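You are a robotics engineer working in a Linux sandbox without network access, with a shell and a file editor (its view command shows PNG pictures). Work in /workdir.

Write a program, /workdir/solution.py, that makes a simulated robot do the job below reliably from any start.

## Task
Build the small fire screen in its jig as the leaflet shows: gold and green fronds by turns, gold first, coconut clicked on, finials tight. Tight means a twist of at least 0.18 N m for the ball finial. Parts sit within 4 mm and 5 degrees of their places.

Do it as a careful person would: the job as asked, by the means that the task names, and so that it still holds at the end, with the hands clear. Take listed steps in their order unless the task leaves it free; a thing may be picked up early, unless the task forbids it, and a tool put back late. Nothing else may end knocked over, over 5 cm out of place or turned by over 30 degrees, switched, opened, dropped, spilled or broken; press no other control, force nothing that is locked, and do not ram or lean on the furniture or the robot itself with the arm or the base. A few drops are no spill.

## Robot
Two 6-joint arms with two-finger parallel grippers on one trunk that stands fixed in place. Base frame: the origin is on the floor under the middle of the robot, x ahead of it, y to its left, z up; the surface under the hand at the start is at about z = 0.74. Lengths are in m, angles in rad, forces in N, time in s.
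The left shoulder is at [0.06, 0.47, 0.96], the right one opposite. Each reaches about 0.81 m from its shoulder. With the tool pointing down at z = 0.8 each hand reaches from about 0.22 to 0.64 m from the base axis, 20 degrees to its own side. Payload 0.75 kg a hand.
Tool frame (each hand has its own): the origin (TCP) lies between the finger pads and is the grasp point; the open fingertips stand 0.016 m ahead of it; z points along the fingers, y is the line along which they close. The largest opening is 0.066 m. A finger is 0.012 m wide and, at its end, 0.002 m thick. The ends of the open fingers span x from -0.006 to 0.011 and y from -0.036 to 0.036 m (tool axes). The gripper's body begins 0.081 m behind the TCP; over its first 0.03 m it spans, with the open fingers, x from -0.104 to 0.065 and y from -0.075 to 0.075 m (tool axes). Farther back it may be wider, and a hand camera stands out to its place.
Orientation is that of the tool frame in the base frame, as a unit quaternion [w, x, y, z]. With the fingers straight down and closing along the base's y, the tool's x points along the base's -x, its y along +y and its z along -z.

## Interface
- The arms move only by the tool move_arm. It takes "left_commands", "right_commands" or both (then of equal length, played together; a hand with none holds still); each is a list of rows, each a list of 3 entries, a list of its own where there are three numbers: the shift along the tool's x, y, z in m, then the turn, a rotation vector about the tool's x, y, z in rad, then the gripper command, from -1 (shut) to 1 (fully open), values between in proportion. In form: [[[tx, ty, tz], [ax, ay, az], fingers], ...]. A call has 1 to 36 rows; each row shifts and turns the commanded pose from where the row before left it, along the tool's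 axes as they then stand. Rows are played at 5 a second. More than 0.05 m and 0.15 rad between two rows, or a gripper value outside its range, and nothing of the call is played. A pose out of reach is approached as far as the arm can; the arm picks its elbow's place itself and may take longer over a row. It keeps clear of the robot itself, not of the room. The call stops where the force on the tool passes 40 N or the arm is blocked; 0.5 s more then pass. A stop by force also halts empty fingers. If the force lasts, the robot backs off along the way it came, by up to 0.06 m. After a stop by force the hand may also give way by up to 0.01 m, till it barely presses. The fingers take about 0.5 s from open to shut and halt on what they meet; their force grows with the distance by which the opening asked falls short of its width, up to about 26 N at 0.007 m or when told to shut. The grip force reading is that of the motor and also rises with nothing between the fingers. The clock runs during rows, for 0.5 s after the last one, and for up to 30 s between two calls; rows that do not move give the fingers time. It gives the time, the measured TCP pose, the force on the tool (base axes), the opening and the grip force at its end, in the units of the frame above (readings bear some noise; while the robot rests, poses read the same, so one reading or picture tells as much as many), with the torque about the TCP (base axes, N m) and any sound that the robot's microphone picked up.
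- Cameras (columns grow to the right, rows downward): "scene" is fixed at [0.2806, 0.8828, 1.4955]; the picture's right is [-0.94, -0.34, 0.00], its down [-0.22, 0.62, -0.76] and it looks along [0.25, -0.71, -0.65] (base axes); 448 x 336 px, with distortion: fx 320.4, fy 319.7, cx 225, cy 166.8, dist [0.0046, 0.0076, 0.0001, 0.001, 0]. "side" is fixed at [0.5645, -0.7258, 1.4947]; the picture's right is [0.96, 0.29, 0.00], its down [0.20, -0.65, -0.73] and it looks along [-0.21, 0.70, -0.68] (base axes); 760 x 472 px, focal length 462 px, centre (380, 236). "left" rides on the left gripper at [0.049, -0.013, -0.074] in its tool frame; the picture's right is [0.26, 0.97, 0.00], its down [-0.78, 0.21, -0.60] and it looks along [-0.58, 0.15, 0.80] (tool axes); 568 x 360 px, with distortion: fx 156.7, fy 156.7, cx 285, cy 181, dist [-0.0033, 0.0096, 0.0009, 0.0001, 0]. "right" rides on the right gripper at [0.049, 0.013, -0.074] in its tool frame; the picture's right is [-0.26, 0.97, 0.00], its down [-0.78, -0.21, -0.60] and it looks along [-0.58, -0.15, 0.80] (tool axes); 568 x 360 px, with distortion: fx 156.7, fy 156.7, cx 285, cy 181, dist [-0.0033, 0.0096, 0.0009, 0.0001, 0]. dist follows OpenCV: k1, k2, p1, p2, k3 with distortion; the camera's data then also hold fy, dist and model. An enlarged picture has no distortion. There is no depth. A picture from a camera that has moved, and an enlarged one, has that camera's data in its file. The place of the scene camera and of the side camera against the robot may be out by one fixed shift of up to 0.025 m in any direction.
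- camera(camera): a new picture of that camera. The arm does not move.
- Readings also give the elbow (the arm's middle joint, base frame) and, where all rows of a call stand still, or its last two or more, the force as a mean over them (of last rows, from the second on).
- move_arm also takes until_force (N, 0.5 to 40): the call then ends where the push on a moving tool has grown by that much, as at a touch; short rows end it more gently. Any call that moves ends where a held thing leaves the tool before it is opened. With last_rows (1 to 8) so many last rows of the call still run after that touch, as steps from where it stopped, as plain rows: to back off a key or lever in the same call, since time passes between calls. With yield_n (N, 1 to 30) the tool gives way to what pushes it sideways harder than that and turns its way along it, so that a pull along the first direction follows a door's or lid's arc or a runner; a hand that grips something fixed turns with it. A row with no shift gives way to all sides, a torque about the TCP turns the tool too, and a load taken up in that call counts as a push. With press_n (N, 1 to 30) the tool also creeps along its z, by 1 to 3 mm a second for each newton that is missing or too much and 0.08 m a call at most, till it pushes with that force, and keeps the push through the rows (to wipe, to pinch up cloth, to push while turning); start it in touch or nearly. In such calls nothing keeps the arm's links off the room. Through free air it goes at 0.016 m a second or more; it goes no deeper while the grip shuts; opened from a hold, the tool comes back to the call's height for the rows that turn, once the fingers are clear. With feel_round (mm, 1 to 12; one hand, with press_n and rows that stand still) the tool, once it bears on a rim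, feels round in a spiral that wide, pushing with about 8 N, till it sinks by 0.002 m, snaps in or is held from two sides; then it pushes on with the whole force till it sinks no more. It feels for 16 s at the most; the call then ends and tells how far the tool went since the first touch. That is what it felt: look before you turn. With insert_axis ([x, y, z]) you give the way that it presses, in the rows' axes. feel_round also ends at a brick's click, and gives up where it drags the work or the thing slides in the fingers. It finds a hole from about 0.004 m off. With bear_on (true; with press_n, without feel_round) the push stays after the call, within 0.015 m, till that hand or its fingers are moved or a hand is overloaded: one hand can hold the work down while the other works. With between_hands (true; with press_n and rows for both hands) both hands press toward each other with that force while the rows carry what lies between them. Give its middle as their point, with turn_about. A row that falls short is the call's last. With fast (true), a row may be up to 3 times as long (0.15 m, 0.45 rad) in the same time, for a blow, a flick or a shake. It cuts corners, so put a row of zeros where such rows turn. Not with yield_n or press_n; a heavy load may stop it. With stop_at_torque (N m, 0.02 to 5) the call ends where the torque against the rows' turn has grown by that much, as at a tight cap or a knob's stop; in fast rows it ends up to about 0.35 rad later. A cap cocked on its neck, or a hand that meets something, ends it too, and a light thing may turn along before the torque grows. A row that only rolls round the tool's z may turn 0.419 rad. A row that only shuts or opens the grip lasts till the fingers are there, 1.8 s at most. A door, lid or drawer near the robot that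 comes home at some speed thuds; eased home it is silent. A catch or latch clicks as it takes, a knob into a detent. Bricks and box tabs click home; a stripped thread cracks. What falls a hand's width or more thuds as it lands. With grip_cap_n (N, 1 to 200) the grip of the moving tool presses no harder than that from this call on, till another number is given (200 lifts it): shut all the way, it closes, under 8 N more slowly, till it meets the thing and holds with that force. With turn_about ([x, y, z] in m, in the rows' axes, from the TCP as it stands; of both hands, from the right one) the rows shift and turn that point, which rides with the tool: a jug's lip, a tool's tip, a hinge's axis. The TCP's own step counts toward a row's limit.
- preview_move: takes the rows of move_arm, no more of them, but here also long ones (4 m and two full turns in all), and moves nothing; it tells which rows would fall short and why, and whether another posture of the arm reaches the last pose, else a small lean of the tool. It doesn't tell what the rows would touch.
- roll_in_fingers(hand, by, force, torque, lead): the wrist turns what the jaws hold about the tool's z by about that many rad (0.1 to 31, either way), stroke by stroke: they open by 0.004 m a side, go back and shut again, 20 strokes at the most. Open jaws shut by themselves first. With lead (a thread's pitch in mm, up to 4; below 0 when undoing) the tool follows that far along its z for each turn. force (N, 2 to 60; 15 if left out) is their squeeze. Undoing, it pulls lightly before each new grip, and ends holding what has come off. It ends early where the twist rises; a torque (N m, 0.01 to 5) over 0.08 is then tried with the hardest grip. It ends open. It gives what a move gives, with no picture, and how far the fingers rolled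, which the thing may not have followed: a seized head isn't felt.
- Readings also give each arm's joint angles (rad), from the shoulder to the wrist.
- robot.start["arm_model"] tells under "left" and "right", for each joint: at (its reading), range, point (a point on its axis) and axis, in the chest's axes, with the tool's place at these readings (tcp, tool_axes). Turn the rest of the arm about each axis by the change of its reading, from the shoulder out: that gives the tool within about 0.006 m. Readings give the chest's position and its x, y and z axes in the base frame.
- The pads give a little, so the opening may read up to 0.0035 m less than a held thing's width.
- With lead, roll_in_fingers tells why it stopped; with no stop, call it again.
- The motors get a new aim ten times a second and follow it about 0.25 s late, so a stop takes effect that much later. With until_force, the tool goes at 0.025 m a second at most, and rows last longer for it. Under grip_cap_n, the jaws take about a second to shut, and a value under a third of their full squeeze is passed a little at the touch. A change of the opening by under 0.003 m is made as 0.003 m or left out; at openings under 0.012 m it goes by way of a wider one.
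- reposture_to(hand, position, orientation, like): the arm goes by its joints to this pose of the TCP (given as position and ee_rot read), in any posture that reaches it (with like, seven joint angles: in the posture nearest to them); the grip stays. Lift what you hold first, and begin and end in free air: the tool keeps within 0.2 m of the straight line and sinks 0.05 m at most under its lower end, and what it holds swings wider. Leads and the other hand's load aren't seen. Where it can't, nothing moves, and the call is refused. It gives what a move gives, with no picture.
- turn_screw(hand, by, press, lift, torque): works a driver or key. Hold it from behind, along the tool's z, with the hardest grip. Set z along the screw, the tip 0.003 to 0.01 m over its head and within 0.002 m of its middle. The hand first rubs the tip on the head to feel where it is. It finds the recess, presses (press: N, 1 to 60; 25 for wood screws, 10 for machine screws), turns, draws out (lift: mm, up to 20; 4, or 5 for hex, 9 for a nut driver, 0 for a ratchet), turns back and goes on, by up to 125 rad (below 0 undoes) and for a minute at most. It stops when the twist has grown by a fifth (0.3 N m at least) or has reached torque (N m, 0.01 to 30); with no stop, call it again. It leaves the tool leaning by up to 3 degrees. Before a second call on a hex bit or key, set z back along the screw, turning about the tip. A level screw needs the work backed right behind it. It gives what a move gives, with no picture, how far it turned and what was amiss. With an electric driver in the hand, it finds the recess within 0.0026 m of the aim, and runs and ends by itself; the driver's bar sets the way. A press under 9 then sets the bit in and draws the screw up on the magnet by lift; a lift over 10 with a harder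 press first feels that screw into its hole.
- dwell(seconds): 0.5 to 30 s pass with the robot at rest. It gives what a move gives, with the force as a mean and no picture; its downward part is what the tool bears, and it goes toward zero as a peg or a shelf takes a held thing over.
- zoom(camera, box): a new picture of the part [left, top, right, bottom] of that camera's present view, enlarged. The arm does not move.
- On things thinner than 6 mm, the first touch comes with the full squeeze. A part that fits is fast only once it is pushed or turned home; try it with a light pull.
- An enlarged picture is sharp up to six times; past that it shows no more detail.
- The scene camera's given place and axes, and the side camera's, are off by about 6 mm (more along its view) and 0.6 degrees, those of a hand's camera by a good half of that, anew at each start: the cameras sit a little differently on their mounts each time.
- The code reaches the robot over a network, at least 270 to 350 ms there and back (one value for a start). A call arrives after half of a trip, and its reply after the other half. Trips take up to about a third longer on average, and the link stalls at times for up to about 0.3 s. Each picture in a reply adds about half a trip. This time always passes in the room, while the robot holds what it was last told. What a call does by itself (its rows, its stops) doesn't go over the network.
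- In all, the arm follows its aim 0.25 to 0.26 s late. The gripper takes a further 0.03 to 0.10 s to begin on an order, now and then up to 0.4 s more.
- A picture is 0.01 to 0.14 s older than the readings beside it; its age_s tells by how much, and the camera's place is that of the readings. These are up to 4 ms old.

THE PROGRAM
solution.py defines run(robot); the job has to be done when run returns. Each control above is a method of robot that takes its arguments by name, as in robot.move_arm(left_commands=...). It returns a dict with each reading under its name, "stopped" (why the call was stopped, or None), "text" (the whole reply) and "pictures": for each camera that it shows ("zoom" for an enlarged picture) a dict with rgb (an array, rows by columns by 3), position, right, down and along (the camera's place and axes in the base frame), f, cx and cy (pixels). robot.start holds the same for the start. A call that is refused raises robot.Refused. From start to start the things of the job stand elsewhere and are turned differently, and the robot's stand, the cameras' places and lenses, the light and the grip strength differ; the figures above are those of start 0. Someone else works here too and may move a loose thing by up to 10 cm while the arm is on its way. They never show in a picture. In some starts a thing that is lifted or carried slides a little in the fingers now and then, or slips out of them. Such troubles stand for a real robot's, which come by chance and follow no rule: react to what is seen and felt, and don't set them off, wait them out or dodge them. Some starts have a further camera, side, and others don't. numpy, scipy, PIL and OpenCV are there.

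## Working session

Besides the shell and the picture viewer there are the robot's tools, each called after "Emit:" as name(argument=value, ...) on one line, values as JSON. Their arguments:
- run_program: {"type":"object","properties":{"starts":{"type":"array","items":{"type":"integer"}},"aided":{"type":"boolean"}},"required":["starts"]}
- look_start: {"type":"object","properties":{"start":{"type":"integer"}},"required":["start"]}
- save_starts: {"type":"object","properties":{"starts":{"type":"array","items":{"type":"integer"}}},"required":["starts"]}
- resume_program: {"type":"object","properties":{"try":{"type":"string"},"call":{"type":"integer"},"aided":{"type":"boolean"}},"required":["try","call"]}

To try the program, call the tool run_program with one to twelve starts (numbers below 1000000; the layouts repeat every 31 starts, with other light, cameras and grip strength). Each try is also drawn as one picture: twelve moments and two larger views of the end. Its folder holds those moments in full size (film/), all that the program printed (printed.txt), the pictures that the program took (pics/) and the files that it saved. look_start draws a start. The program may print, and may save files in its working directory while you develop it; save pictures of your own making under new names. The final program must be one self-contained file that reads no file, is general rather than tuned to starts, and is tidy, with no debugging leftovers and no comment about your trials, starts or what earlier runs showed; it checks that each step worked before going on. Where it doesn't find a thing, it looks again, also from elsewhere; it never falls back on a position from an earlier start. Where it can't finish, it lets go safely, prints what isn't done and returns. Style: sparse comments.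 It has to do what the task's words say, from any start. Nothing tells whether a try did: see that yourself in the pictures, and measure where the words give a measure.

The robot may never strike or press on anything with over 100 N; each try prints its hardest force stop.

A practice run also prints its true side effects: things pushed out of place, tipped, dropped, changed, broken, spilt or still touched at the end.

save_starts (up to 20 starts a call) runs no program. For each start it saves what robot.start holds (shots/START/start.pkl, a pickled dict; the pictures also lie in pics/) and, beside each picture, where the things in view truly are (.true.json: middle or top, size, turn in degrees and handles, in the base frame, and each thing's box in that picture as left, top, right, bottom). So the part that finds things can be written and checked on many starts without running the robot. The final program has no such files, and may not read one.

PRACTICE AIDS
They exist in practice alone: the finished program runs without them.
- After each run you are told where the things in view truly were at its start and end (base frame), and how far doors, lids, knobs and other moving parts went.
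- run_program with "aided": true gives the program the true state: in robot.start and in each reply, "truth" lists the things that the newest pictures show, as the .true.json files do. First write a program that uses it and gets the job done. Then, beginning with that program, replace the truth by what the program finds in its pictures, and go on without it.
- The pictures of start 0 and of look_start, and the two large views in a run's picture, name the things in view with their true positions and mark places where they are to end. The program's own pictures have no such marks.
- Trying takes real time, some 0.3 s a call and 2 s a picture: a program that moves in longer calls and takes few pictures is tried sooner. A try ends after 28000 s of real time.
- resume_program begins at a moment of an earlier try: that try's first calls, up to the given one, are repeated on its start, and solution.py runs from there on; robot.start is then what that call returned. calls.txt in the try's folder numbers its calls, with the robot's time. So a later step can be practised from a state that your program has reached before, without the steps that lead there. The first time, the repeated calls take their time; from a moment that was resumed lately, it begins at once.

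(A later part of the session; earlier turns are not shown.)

```bash
cd /workdir; cat dev/ba.py; cat dev/t4.py; cat dev/ms.py; cat dev/hv.py; cat mont.py; ls runs shots/0 shots/0/pics start0/pics
```

```text
"offline fit of cameras, poses and model dimensions"
from lib import *
import lib, inspect
SRC='/workdir/src/b_models.py'
FL=re.compile(r'(?<![\w.])\d+\.\d+')
class Params:
    def __init__(s):
        s.txt=open(SRC).read(); s.th=np.array([float(x) for x in FL.findall(s.txt)]); s.th0=s.th.copy()
        k=iter(range(9999)); s.code=compile(FL.sub(lambda m:f'TH[{next(k)}]',s.txt),'m','exec'); s.name='params'
    def env(s,th): g=dict(vars(lib)); g['TH']=th; exec(s.code,g); return g
    def build(s):
        for m in MODELS.values(): m.build()
    def text(s):
        k=iter(s.th); return FL.sub(lambda m:f'{next(k):.1f}',s.txt).replace('--','')
    def save(s): t=s.text(); open(SRC,'w').write(t)
PAR=Params()
class Model:
    def __init__(s,name):
        s.name=name; s.expr=name if '(' in name else name+'_shape()'; s.used=np.arange(len(PAR.th)); s.build()
        keep=s.D.reshape(len(s.D),-1).any(1); s.used,s.D=s.used[keep],s.D[keep]
    def build(s):
        fn=lambda th:eval(s.expr,PAR.env(th))
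        s.shape=Shape(fn(PAR.th)); E=lambda th:np.concatenate([l.edges()[:,:2] for l in fn(th)])*MM
        e0=E(PAR.th); s.D=np.array([(E(PAR.th+d*.01)-e0)/.01 for d in np.eye(len(PAR.th))[s.used]],np.float32).reshape((len(s.used),)+e0.shape)
MODELS={}
def model(n):
    if n not in MODELS: MODELS[n]=Model(n)
    return MODELS[n]
class Node:
    def __init__(s,name,local,sig,parent=None,mod=None,shape=None,pivot=(0,0,0)):
        s.name,s.local,s.sig,s.parent,s.mod,s._shape,s.pivot=name,local,np.array(sig,float)*([DEG]*3+[MM]*3),parent,mod and model(mod),shape,np.array(pivot,float); s.x=np.zeros(6)
    @property
    def shape(s): return s.mod.shape if s.mod else s._shape
    @property
    def M(s):
        L=s.local@turn_about(s.x[:3],s.pivot)@pose(p=s.x[3:]); return s.parent.M@L if s.parent else L
    def tw(s):
        M=s.M;R=M[:3,:3]; c=apply(M,s.pivot); Rw=R*np.linalg.det(R); return np.block([[Rw,0*R],[cross(c,Rw.T).T,R]])
    def chain(s): return [s]+(s.parent.chain() if s.parent else [])
    def rebase(s,k=1): s.local=s.local@turn_about(s.x[:3],s.pivot)@pose(p=s.x[3:]); s.x=np.zeros(6); s.sig=s.sig*k
rng=np.random.default_rng(0)
COL=[None]
def gather(obs,reach,most=400,spacing=5):
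    out=[]
    for v,cam,nodes in obs:
        C=cam.M; sol=[(n.shape,n.M,-.15*MM if (n.shape.weight>0).any() else 1.5*MM) for n in nodes]
        p=visible_points(v,C,sol,[k for k,n in enumerate(nodes) if n.mod and not getattr(n,'off',0)],spacing,most)
        if len(p)==0: out.append(None); continue
        p.offset,p.score=edge_candidates(v,p,reach)
        p.J=edge_rates(v,C,apply(C,p.local),p.normal)[1]
        p.noise=np.hypot(.4,.2/p.weight**2*MM*v.f/p.local[:,2]); p.w=np.minimum(p.span/10,1)*np.where(p.rim,1,.5)
        out.append(p)
    return out
def solve(obs,reach,widths,params=False,coarse=False,free=None,psig=1.5,tries=24,**kw):
    P=gather(obs,reach,**kw); idx={};n=0
    for (v,cam,nodes),p in zip(obs,P):
        if p is None: continue
        for b in [cam]+[nodes[k] for k in set(p.solid)]:
            for a in b.chain():
                if a not in idx and (free is None or a in free) and a.sig.any(): m=np.flatnonzero(a.sig); idx[a]=(np.arange(n,n+len(m)),m);n+=len(m)
    if params: idx[PAR]=(np.arange(n,n+len(PAR.th)),None);n+=len(PAR.th)
    z0=np.zeros(n)
    for a,(i,m) in idx.items(): z0[i]=(a.th-a.th0)/psig if m is None else a.x[m]/a.sig[m]
    Js=[]
    for (v,cam,nodes),p in zip(obs,P):
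        if p is None: continue
        J=np.zeros((len(p),n))
        for a in cam.chain():
            if a in idx: i,m=idx[a]; J[:,i]-=(p.J@a.tw()*a.sig)[:,m]
        for k in set(p.solid):
            r=np.flatnonzero(p.solid==k); b=nodes[k]
            for a in b.chain():
                if a in idx: i,m=idx[a]; J[np.ix_(r,i)]+=(p.J[r]@a.tw()*a.sig)[:,m]
            if params and (params is True or b.mod.name in params) and len(b.mod.used):
                D=b.mod.D[:,p.edge[r]]; t=p.t[r][:,None]; d=(D[:,:,0]*(1-t)+D[:,:,1]*t)@b.M[:3,:3].T
                J[np.ix_(r,idx[PAR][0][b.mod.used])]=(d*p.J[r,3:]).sum(-1).T*psig
        cols=np.flatnonzero(J.any(0)); Js.append((p,J[:,cols],cols,p.offset+(J@z0)[:,None]))
    if not Js: return P
    z=z0
    if coarse:
        J=np.zeros((sum(len(j[0]) for j in Js),n));r=0
        for p,j,c,_ in Js: J[r:r+len(p),c]=j; r+=len(p)
        A=Rows.join([j[0] for j in Js]); z=search(J,np.concatenate([j[3] for j in Js]),A.score,A.w,A.noise,rng,tries)
    for wd in widths:
        H=np.eye(n);g=np.zeros(n)
        for p,J,c,off in Js:
            sg=np.hypot(p.noise,wd); like=edge_support(off-(J@z[c])[:,None],p.score,1.6*sg); p.like=like.sum(-1); like=like/(p.like[:,None]+STRAY)
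            gain=p.w/sg**2; H[np.ix_(c,c)]+=(J.T*(gain*like.sum(-1)))@J; g[c]+=(gain*(like*off).sum(-1))@J
        z=np.linalg.solve(H,g)
    for a,(i,m) in idx.items():
        if m is None: a.th=a.th0+z[i]*psig; a.build()
        else: a.x[m]=z[i]*a.sig[m]
    if len(widths):
        S=np.sqrt(np.diag(np.linalg.inv(H)))
        for a,(i,m) in idx.items():
            if m is not None: a.sd=np.zeros(6); a.sd[m]=S[i]*a.sig[m]
    return P
def scene_nodes(tr,jig):
    N={k:Node(k,M,[0,0,1,4,4,0],mod=k) for k,M in from_truth(tr).items()}
    N['jig']=Node('jig',planar(*jig,0),[0,0,1,10,10,0],mod='jig')
    N['rail_rack'].sig[3:5]=.4*MM; N['foot_rack'].sig[3:5]=.3*MM
    N['sr']=Node('sr',shift(.045,0,.035),[0,0,.1,.2,.2,0],N['rail_rack'],'socketed_rail')
    N['pr']=Node('pr',shift(-.045,0,.035),[0,0,.1,.2,.2,0],N['rail_rack'],'plain_rail')
    for k,(x,y) in enumerate(UPRIGHT_PEGS): N[f'u{k}']=Node('u',shift(x*MM,y*MM,.018),[.1,.1,0,.2,.2,0],N['foot_rack'],'upright')
    N['panel']=Node('panel',shift(0,0,.018),[2,0,.3,1,1,0],N['panel_rack'],'panel')
    for col,sg in (('gold',1),('green',-1)):
        for k,(x,z) in enumerate(FROND_POSTS): N[f'{col}{k}']=Node(f'{col}{k}',pose(rx(-sg*2.5*DEG),(x*MM,0,z*MM+.0004)),[.4,.3,.3,.3,.3,.5],N[col+'_rack'],f'frond_shape({k},{sg})')
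    return N
def report(obs,P):
    st={}
    for (v,c,nodes),p in zip(obs,P):
        if p is not None:
            for k in set(p.solid): st.setdefault(nodes[k].name,[]).extend(p.like[(p.solid==k)&p.rim]>.15)
    return {k:round(float(np.mean(x)),2) for k,x in st.items() if len(x)}
def show(obs,P,fn,cols=2,scale=1): cv2.imwrite(fn,tile([draw(o[0],p,scale,p.like>.15) for o,p in zip(obs,P) if p is not None],cols))
JIG={0:(.535,.11),6:(.535,.11),12:(.535,.11),13:(.535,.16),1:(.585,.01),2:(.535,.01),3:(.53,.11)}
def fixed_run(s,run=None):
    cs=calls(run or f'005_start{s}'); N=scene_nodes(cs[0]['r']['truth'],JIG[s]); cams={};obs=[]; nodes=list(N.values())
    for c in cs:
        if 'file' in c and c['kw']['camera'] in('side','scene'):
            v=getview(c); cam=cams.setdefault(v.camera,Node(v.camera,v.told,[.6]*3+[15]*3)); obs.append((v,cam,nodes)); v.wide=c['name']=='camera'
    wide=[o for o in obs if o[0].wide]
    N['jig'].off=1
    for o in wide:
        solve([o],16,[1,.5],coarse=True,free=[o[1]],tries=60); solve([o],6,[1,.5],free=[o[1]])
    N['jig'].off=0
    for k in N:
        if N[k].parent is None:
            for n in nodes: n.off=n is not N[k]
            solve(wide,16,[1,.5],coarse=True,free=[N[k]])
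    for n in nodes: n.off=0
    solve(wide,6,[1,.5,0]); obs=[o for o in obs if not o[0].wide]
    solve(obs,12,[3,2,1,1]); P=solve(obs,8,[1,.5,0]); print(s,report(obs,P),N['jig'].M[:2,3].round(4),round(yaw_of(N['jig'].M)/DEG,2))
    return N,obs,cs
from lib import *
import ex
from scipy.optimize import least_squares
np.set_printoptions(suppress=True,linewidth=200,precision=2)
D=pickle.load(open('cal.pkl','rb'))
def frames(h,q):
    S=ex.SH[h];A=rz(q[0]); e=S+A@ry(q[1]+ex.OFF)@[0,0,ex.L1]; B=A@ry(q[1]+q[2]); w=e+B[:,2]*ex.L2; B4=B@rz(q[3]); R=B4@ry(q[4])@rz(q[5])
    return np.array([EZ,A[:,1],A[:,1],B[:,2],B4[:,1],R[:,2]]),np.array([S,S,e,w,w,w]),pose(R,w+R[:,2]*ex.L3)
def grav(h,q,cx=-.01):
    ax,pt,T=frames(h,q)
    ms=[(0.79,pt[1]+.68*(pt[2]-pt[1]),1),(0.74,pt[2]+.62*(pt[3]-pt[2]),2),(0.8,apply(T,[cx,0,-.115]),5)]
    return np.array([sum(m*ax[j]@cross(c-pt[j],[0,0,-9.81]) for m,c,k in ms if k>=j) for j in range(6)])
for h,d in D.items():
    Q=np.array([x['q'] for x in d]); G=np.array([grav(h,q) for q in Q])
    E=[];Jq=[];Jm=[];Jb=[]
    for x in d:
        ax,pt,T=frames(h,x['q']); c=x['told'][:3,3]; R=x['told'][:3,:3]; t=T[:3,3]
        W=x['C']@inv(x['told']); E.append(np.r_[rotvec(W)*.2,apply(W,t)-t])
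        Jq.append(np.r_[ax.T*.2,cross(ax,t-pt).T]); Jm.append(np.block([[R*.2,0*R],[cross(R.T,t-c).T,R]])); I=np.eye(3); Jb.append(np.block([[I*.2,0*I],[cross(I,t-pt[0]).T,I]]))
    E,Jq,Jm,Jb=map(np.array,(E,Jq,Jm,Jb))
    def fit(name,*blocks):
        A=np.concatenate([b*s for b,s in blocks],2); w=np.ones(len(A))
        for it in range(6):
            a=(A*w[:,None,None]).reshape(-1,A.shape[2])/.0005; z=np.linalg.solve(a.T@a+np.eye(a.shape[1]),a.T@(E*w[:,None]).ravel()/.0005)
            r=E-A@z; n=norm(r); w=1/np.sqrt(1+(n/(2*np.median(n)))**4)
        k=0;print(h,name,'rms',np.sqrt((r**2*w[:,None]**2).sum(0)/(w**2).sum())/MM)
        for b,s in blocks: print('    ',z[k:k+b.shape[2]]*s*1000);k+=b.shape[2]
        return r
    fit('off+mount',(Jq,.03),(Jm,.01))
    fit('+flex',(Jq,.03),(Jm,.01),(Jq*G[:,None],.03))
    fit('+sign',(Jq,.03),(Jm,.01),(Jq*np.tanh(G/.01)[:,None],.03))
    r=fit('+all',(Jq,.03),(Jm,.01),(Jq*G[:,None],.03),(Jq*np.tanh(G/.01)[:,None],.03),(Jb,.003))
    for i in np.argsort(G[:,3])[::2]: print(Q[i,3:],G[i,3:],np.linalg.solve(Jq[i],r[i])*1000)
    print(np.array([ (inv(frames(h,x['q'])[2])@x['told'])[:3,3] for x in d]).std(0)/MM)
from ex import *
from scipy.optimize import least_squares
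import cv2,glob
def lp(run,n):
    f=glob.glob(f'/workdir/runs/{run}/pics/{n:03d}_*.png')[0]
    p=json.load(open(f[:-4]+'.json')); p['rgb']=cv2.imread(f)[:,:,::-1]; return p
def proj(p,C,X):
    v=(np.asarray(X)-C[:3,3])@C[:3,:3]; return np.array([p['cx'],p['cy']])+p['f']*v[...,:2]/v[...,2:]
def fixcam(run,pts):
    P={n:lp(run,n) for n,_,_ in pts}; C0=cam_T(P[pts[0][0]]); C0[:3,:3]=orth(C0[:3,:3])
    mk=lambda x:T(Rot.from_rotvec(x[3:]).as_matrix()@C0[:3,:3],C0[:3,3]+x[:3])
    r=least_squares(lambda x:np.r_[np.concatenate([proj(P[n],mk(x),X)-u for n,X,u in pts]),x[:3]/.015,x[3:]/.01],np.zeros(6))
    print('cam',r.x.round(4),r.fun[:-6].round(1)); return mk(r.x)
def back(p,C,u,val,ax=2):
    d=C[:3,:3]@[(u[0]-p['cx'])/p['f'],(u[1]-p['cy'])/p['f'],1]; return C[:3,3]+d*(val-C[ax,3])/d[ax]
def rect(p,C,o,ex_,ey,w,h,res,grid=0.01):
    a=np.arange(w[0],w[1],res); b=np.arange(h[1],h[0],-res)
    X=np.array(o)+a[None,:,None]*np.array(ex_)+b[:,None,None]*np.array(ey)
    u=proj(p,C,X).astype(np.float32)-0.5
    im=cv2.remap(np.ascontiguousarray(p['rgb'][:,:,::-1]),u[...,0],u[...,1],cv2.INTER_CUBIC); o2=im.copy()
    for g in np.arange(-60,60)*grid:
        x=int(round((g-w[0])/res)); y=int(round((h[1]-g)/res))
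        cv2.line(o2,(x,0),(x,9999),(255,255,255),1); cv2.line(o2,(0,y),(9999,y),(255,255,255),1)
    im=cv2.addWeighted(im,.75,o2,.25,0)
    for g in np.arange(-60,60)*grid:
        x=int(round((g-w[0])/res)); y=int(round((h[1]-g)/res))
        cv2.putText(im,str(int(round(g*1000))),(x+1,10),0,.35,(0,255,255)); cv2.putText(im,str(int(round(g*1000))),(0,y-1),0,.35,(0,255,255))
    return im
def tile(ims,cols):
    H=max(i.shape[0] for i in ims);W=max(i.shape[1] for i in ims); R=(len(ims)+cols-1)//cols
    M=np.zeros((R*H,cols*W,3),np.uint8)
    for k,i in enumerate(ims): M[k//cols*H:k//cols*H+i.shape[0],k%cols*W:k%cols*W+i.shape[1]]=i
    return M
if __name__=='__main__':
    R='005_start0'
    C=fixcam(R,[(9,(.3,-.06,.8),(200,255)),(9,(.39,-.06,.8),(438,309)),(11,(.3,.26,.8),(277,173)),(11,(.39,.26,.8),(476,208)),(19,(.548,-.339,.993),(352,84)),(19,(.594,-.397,.993),(513,363)),(21,(.548,-.339,.758),(189,88)),(21,(.594,-.397,.758),(308,345))])
    def b(nm,n,z,*us): print(nm,[back(lp(R,n),C,u,z)[:2].round(4).tolist() for u in us])
    b('railrack',9,.758,(143,358),(468,436)); b('railrack',10,.758,(598,86)); b('socket',9,.803,(386,147)); b('sockpost',9,.758,(387,234))
    b('jig',12,.75,(128,282),(632,401)); b('jig',14,.75,(626,214)); b('bolts',12,.754,(217,150),(618,239)); b('bolts',14,.754,(226,230),(573,295))
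    b('label',13,.75,(217,123),(273,132),(165,280))
    b('pocket bottom',12,.75,(155,249),(251,270),(530,335),(630,357))
    b('goldrack',11,.758,(358,16));b('goldrack',14,.758,(572,160)); b('holder bottom',11,.758,(324,123),(370,131))
    b('goldposts',11,.758,(469,171),(612,199)); b('goldposts',14,.758,(373,95),(522,125))
    b('greenrack',15,.758,(737,127),(585,440));b('greenrack',22,.758,(572,238))
    b('footrack',21,.758,(486,110));
    ims=[]
    for n in (37,39,40,41,42):
        ims.append(rect(lp(R,n),C,(0,0,.758),(0,-1,0),(1,0,0),(-.68,.5),(.24,.95),.0008,.05).astype(float))
    M=np.max(ims,0).astype(np.uint8); cv2.imwrite('../v/a.png',M)
from ba import *
import ex
def hand_run(s,run):
    N,obs,cs=fixed_run(s,run); nodes=obs[0][2]; H=[]
    tags={int(l.split()[2]):l.split(None,5)[5].strip() for l in open(f'../runs/{run}/log.txt') if ' pic ' in l and len(l.split())>5}
    fs=Shape(finger_shape()); fs.weight[:]=0
    for k,c in enumerate(cs):
        if tags.get(c['n'])=='wide':
            h=c['kw']['camera']; v=getview(c); r=c['last']; Cm=ex.CAM[h]
            cam=Node('cam',v.told,[2.5]*3+[6]*3,pivot=apply(inv(Cm),[0,0,-.15])); w=r[h+'_grip_width']/2
            F=[Node('f',inv(Cm)@shift(0,w),[0]*6,cam,shape=fs),Node('f',inv(Cm)@pose(np.diag([1,-1,1.]))@shift(0,w),[0]*6,cam,shape=fs)]
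            o=(v,cam,nodes+F); best=None
            for t in range(6):
                cam.x[:]=0
                solve([o],30,[1,.5],coarse=True,free=[cam],tries=60); solve([o],8,[2,1,.5],free=[cam]); P=solve([o],4,[.5,0],free=[cam])
                p=P[0]; sc=np.mean(p.like[p.rim]>.15)
                if best is None or sc>best[0]: best=(sc,cam.x.copy(),len(p))
                if sc>.7: break
            cam.x[:]=best[1]; z=(getview(cs[k+1]),cam,nodes+F); z[0].tag=tags[c['n']+1]; v.tag='wide'
            print(round(best[0],2),end=' ')
            if best[0]>.5: H+=[o,z]
    for w in ([1,.5],[0,0]): solve(obs+H,6,w,spacing=3)
    return N,obs,H,cs
if __name__=='__main__':
    out={}
    for s in (0,2):
        N,obs,H,cs=hand_run(s,f'006_start{s}')
        out[s]=dict(N={k:n.M for k,n in N.items()},pics=[(o[0].tag,o[0].p,o[1].M) for o in H],truth=cs[0]['r']['truth'])
        ims=[]
        for i,o in enumerate(H[1::2]): im=cv2.resize(o[0].rgb[:,:,::-1],None,fx=.5,fy=.5); cv2.putText(im,str(2*i+1),(3,14),0,.5,(0,255,255)); ims.append(im)
        cv2.imwrite(f'../v/{s}.png',tile(ims,5))
    pickle.dump(out,open('hx.pkl','wb'))
import sys
from PIL import Image, ImageDraw
def mont(files,out,cols=2,scale=1,labels=True):
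    ims=[Image.open(f).convert('RGB') for f in files]
    ims=[i.resize((int(i.width*scale),int(i.height*scale)),Image.LANCZOS) for i in ims]
    w=max(i.width for i in ims);h=max(i.height for i in ims)
    rows=(len(ims)+cols-1)//cols
    M=Image.new('RGB',(w*cols,h*rows))
    for k,i in enumerate(ims):
        if labels: ImageDraw.Draw(i).text((2,2),'/'.join(files[k].split('/')[-3:]),fill=(255,255,0))
        M.paste(i,((k%cols)*w,(k//cols)*h))
    M.save(out)
if __name__=='__main__':
    mont(sys.argv[4:],sys.argv[1],int(sys.argv[2]),float(sys.argv[3]))
runs:
003_start4
004_start0
004_start1
004_start2
004_start3
005_start0
005_start1
005_start12
005_start13
005_start2
005_start3
005_start5
005_start6
006_start0
006_start1
006_start2
006_start3
006_start5

shots/0:
pics
start.pkl

shots/0/pics:
000_left.json
000_left.png
000_left.true.json
000_right.json
000_right.png
000_right.true.json
000_scene.json
000_scene.png
000_scene.true.json
000_side.json
000_side.png
000_side.true.json

start0/pics:
000_left.json
000_left.png
000_right.json
000_right.png
000_scene.json
000_scene.png
000_side.json
000_side.png
```

View /workdir/start0/pics/000_scene.png

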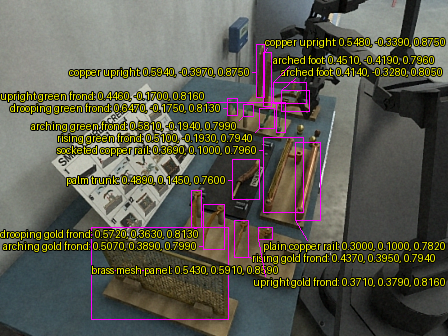

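View /workdir/start0/pics/000_side.png

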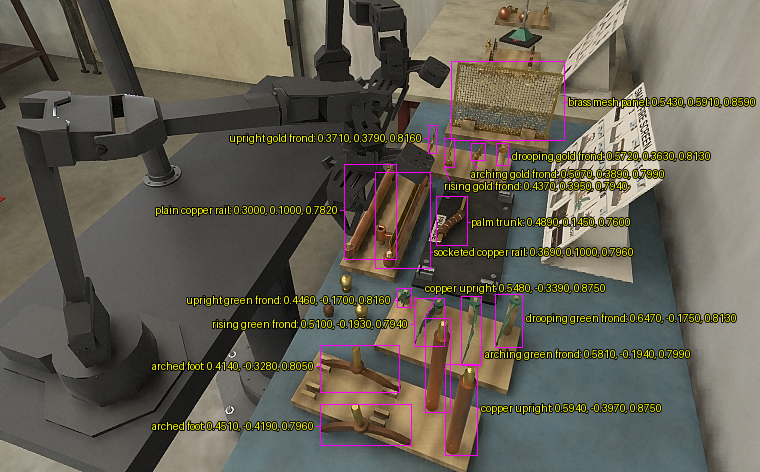

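```bash
cd /workdir; ls pics v; grep -il leaf runs/*/log.txt | head; grep -i " pic " runs/005_start0/log.txt | head -60 | awk '{print $3,$4,$5,$6,$7}' | tr '\n' ';'; echo; grep -i " pic " runs/006_start0/log.txt | awk '{print $3,$4,$5,$6,$7}' | grep -v wide | tr '\n' ';'; cat shots/0/pics/000_side.true.json | head -c 1500
```

```text
pics:

v:
a.png
1 side   ;2 scene   ;3 side 6 socketed copper;4 side 6 socketed copper;5 side 6 socketed copper;6 side 6 jig ;7 side 6 jig ;8 side 6 jig ;9 side 6 finials ;10 side 6 arched foot;11 side 6 copper upright;12 side 6 copper upright;13 side 6 arched foot;14 side 6 copper upright;15 side 6 copper upright;16 side 6 brass mesh;17 side 6 brass mesh;18 side 6 brass mesh;19 side 6 brass mesh;20 side 6 palm trunk;21 side 6 drooping gold;22 side 6 arching gold;23 side 6 rising gold;24 side 6 upright gold;25 side 6 drooping green;26 side 6 arching green;27 side 6 rising green;28 side 6 upright green;29 side 3 sweep ;30 side 3 sweep ;31 side 3 sweep ;32 side 3 sweep ;33 side 3 sweep ;34 scene 3 sweep ;35 scene 3 sweep ;36 scene 3 sweep ;37 scene 3 sweep ;38 scene 3 sweep ;
5 side   ;6 side 2 sweep ;7 side 2 sweep ;8 side 2 sweep ;9 scene   ;10 scene 2 sweep ;11 scene 2 sweep ;12 scene 2 sweep ;19 left 3.1709094139290808 drooping gold;25 left 2.9093665165599356 drooping gold;31 left 3.437444625759243 drooping gold;37 left 3.1405195484171307 arching gold;43 left 3.045615483104211 arching gold;49 left 2.9699527652862567 arching gold;55 left 3.181214479069667 rising gold;61 left 2.9801347871150723 rising gold;67 left 2.8880660608215116 rising gold;73 left 3.7425749187734056 upright gold;79 left 2.584807307712973 upright gold;85 left 3.443010660812364 upright gold;91 left 2.9552874385305223 trunk ;97 left 2.911524851454736 trunk ;103 left 4.771655147482789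 rail ;109 left 4.346022952267383 rail ;118 right 3.113508709216548 foot ;124 right 3.2098478168820272 foot ;130 right 4.653535220596717 socket ;136 right 4.506878776414249 socket ;142 right 4.188305277070684 fin ;{"time_s": 0.0, "things": [{"name": "socketed copper rail", "centre": [0.369, 0.1, 0.796], "size": [0.345, 0.066, 0.044], "yaw": -90.0, "tilt": 0, "foot_top_z": [0.774, 0.818], "box": [375, 172, 430, 268]}, {"name": "plain copper rail", "centre": [0.3, 0.1, 0.782], "size": [0.345, 0.024, 0.036], "yaw": -90.0, "tilt": 0, "foot_top_z": [0.764, 0.8], "box": [344, 164, 396, 259]}, {"name": "arched foot", "centre": [0.414, -0.328, 0.805], "size": [0.024, 0.15, 0.094], "yaw": -94.0, "tilt": 0, "foot_top_z": [0.758, 0.852], "box": [320, 345, 399, 392]}, {"name": "copper upright", "centre": [0.548, -0.339, 0.875], "size": [0.022, 0.022, 0.235], "yaw": -94.0, "tilt": 0, "foot_top_z": [0.758, 0.993], "box": [425, 318, 450, 412]}, {"name": "arched foot", "centre": [0.451, -0.419, 0.796], "size": [0.024, 0.15, 0.094], "yaw": 96.0, "tilt": 8, "foot_top_z": [0.74, 0.853], "box": [320, 404, 411, 445]}, {"name": "copper upright", "centre": [0.594, -0.397, 0.875], "size": [0.022, 0.022, 0.235], "yaw": -94.0, "tilt": 0, "foot_top_z": [0.758, 0.993], "box": [445, 364, 477, 455]}, {"name": "brass mesh panel", "centre": [0.543, 0.591, 0.859], "size": [0.292, 0.005, 0.202], "yaw": 0.0, "tilt": 2, "foot_top_z": [0.758, 0.961], "box": [451, 61, 564, 140]}, {"name": "palm trunk", "centre": [0.489, 0.145, 0.76], "size": [0.052, 0.022, 0.197], "yaw": -179.0, "tilt": 92, "foot_top_z": [0.745, 0.776], "box": [436, 196, 467, 245]}, {"name": "drooping gold frond", "centre": [0.572, 0.363, 0.813], "size": [
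```

```bash
cd /workdir; ls runs/003_start4/pics runs/004_start0/pics | head -80; cat runs/003_start4/calls.txt | head -40; cat runs/004_start0/calls.txt | head -30
```

```text
runs/003_start4/pics:
000_left.json
000_left.png
000_right.json
000_right.png
000_scene.json
000_scene.png
000_side.json
000_side.png
001_zoom.json
001_zoom.png
002_zoom.json
002_zoom.png
003_zoom.json
003_zoom.png
004_zoom.json
004_zoom.png
005_zoom.json
005_zoom.png
006_zoom.json
006_zoom.png

runs/004_start0/pics:
000_left.json
000_left.png
000_right.json
000_right.png
000_scene.json
000_scene.png
000_side.json
000_side.png
005_left.json
005_left.png
006_scene.json
006_scene.png
007_zoom.json
007_zoom.png
008_zoom.json
008_zoom.png
009_zoom.json
009_zoom.png
010_zoom.json
010_zoom.png
1 0.2 s zoom
2 0.7 s zoom
3 1.1 s zoom
4 1.6 s zoom
5 2.1 s zoom
6 2.6 s zoom
1 1.3 s move_arm
2 2.8 s move_arm
3 10.9 s move_arm
4 11.4 s camera
5 12.0 s camera
6 12.6 s zoom
7 13.2 s zoom
8 13.8 s zoom
9 14.3 s zoom
10 25.5 s dwell
11 25.8 s preview_move
12 27.3 s reposture_to
```

```bash
cd /workdir; rm -f v/*; python mont.py v/a.png 2 1 runs/003_start4/pics/00[1-6]_zoom.png
```

```text
(no output)
```

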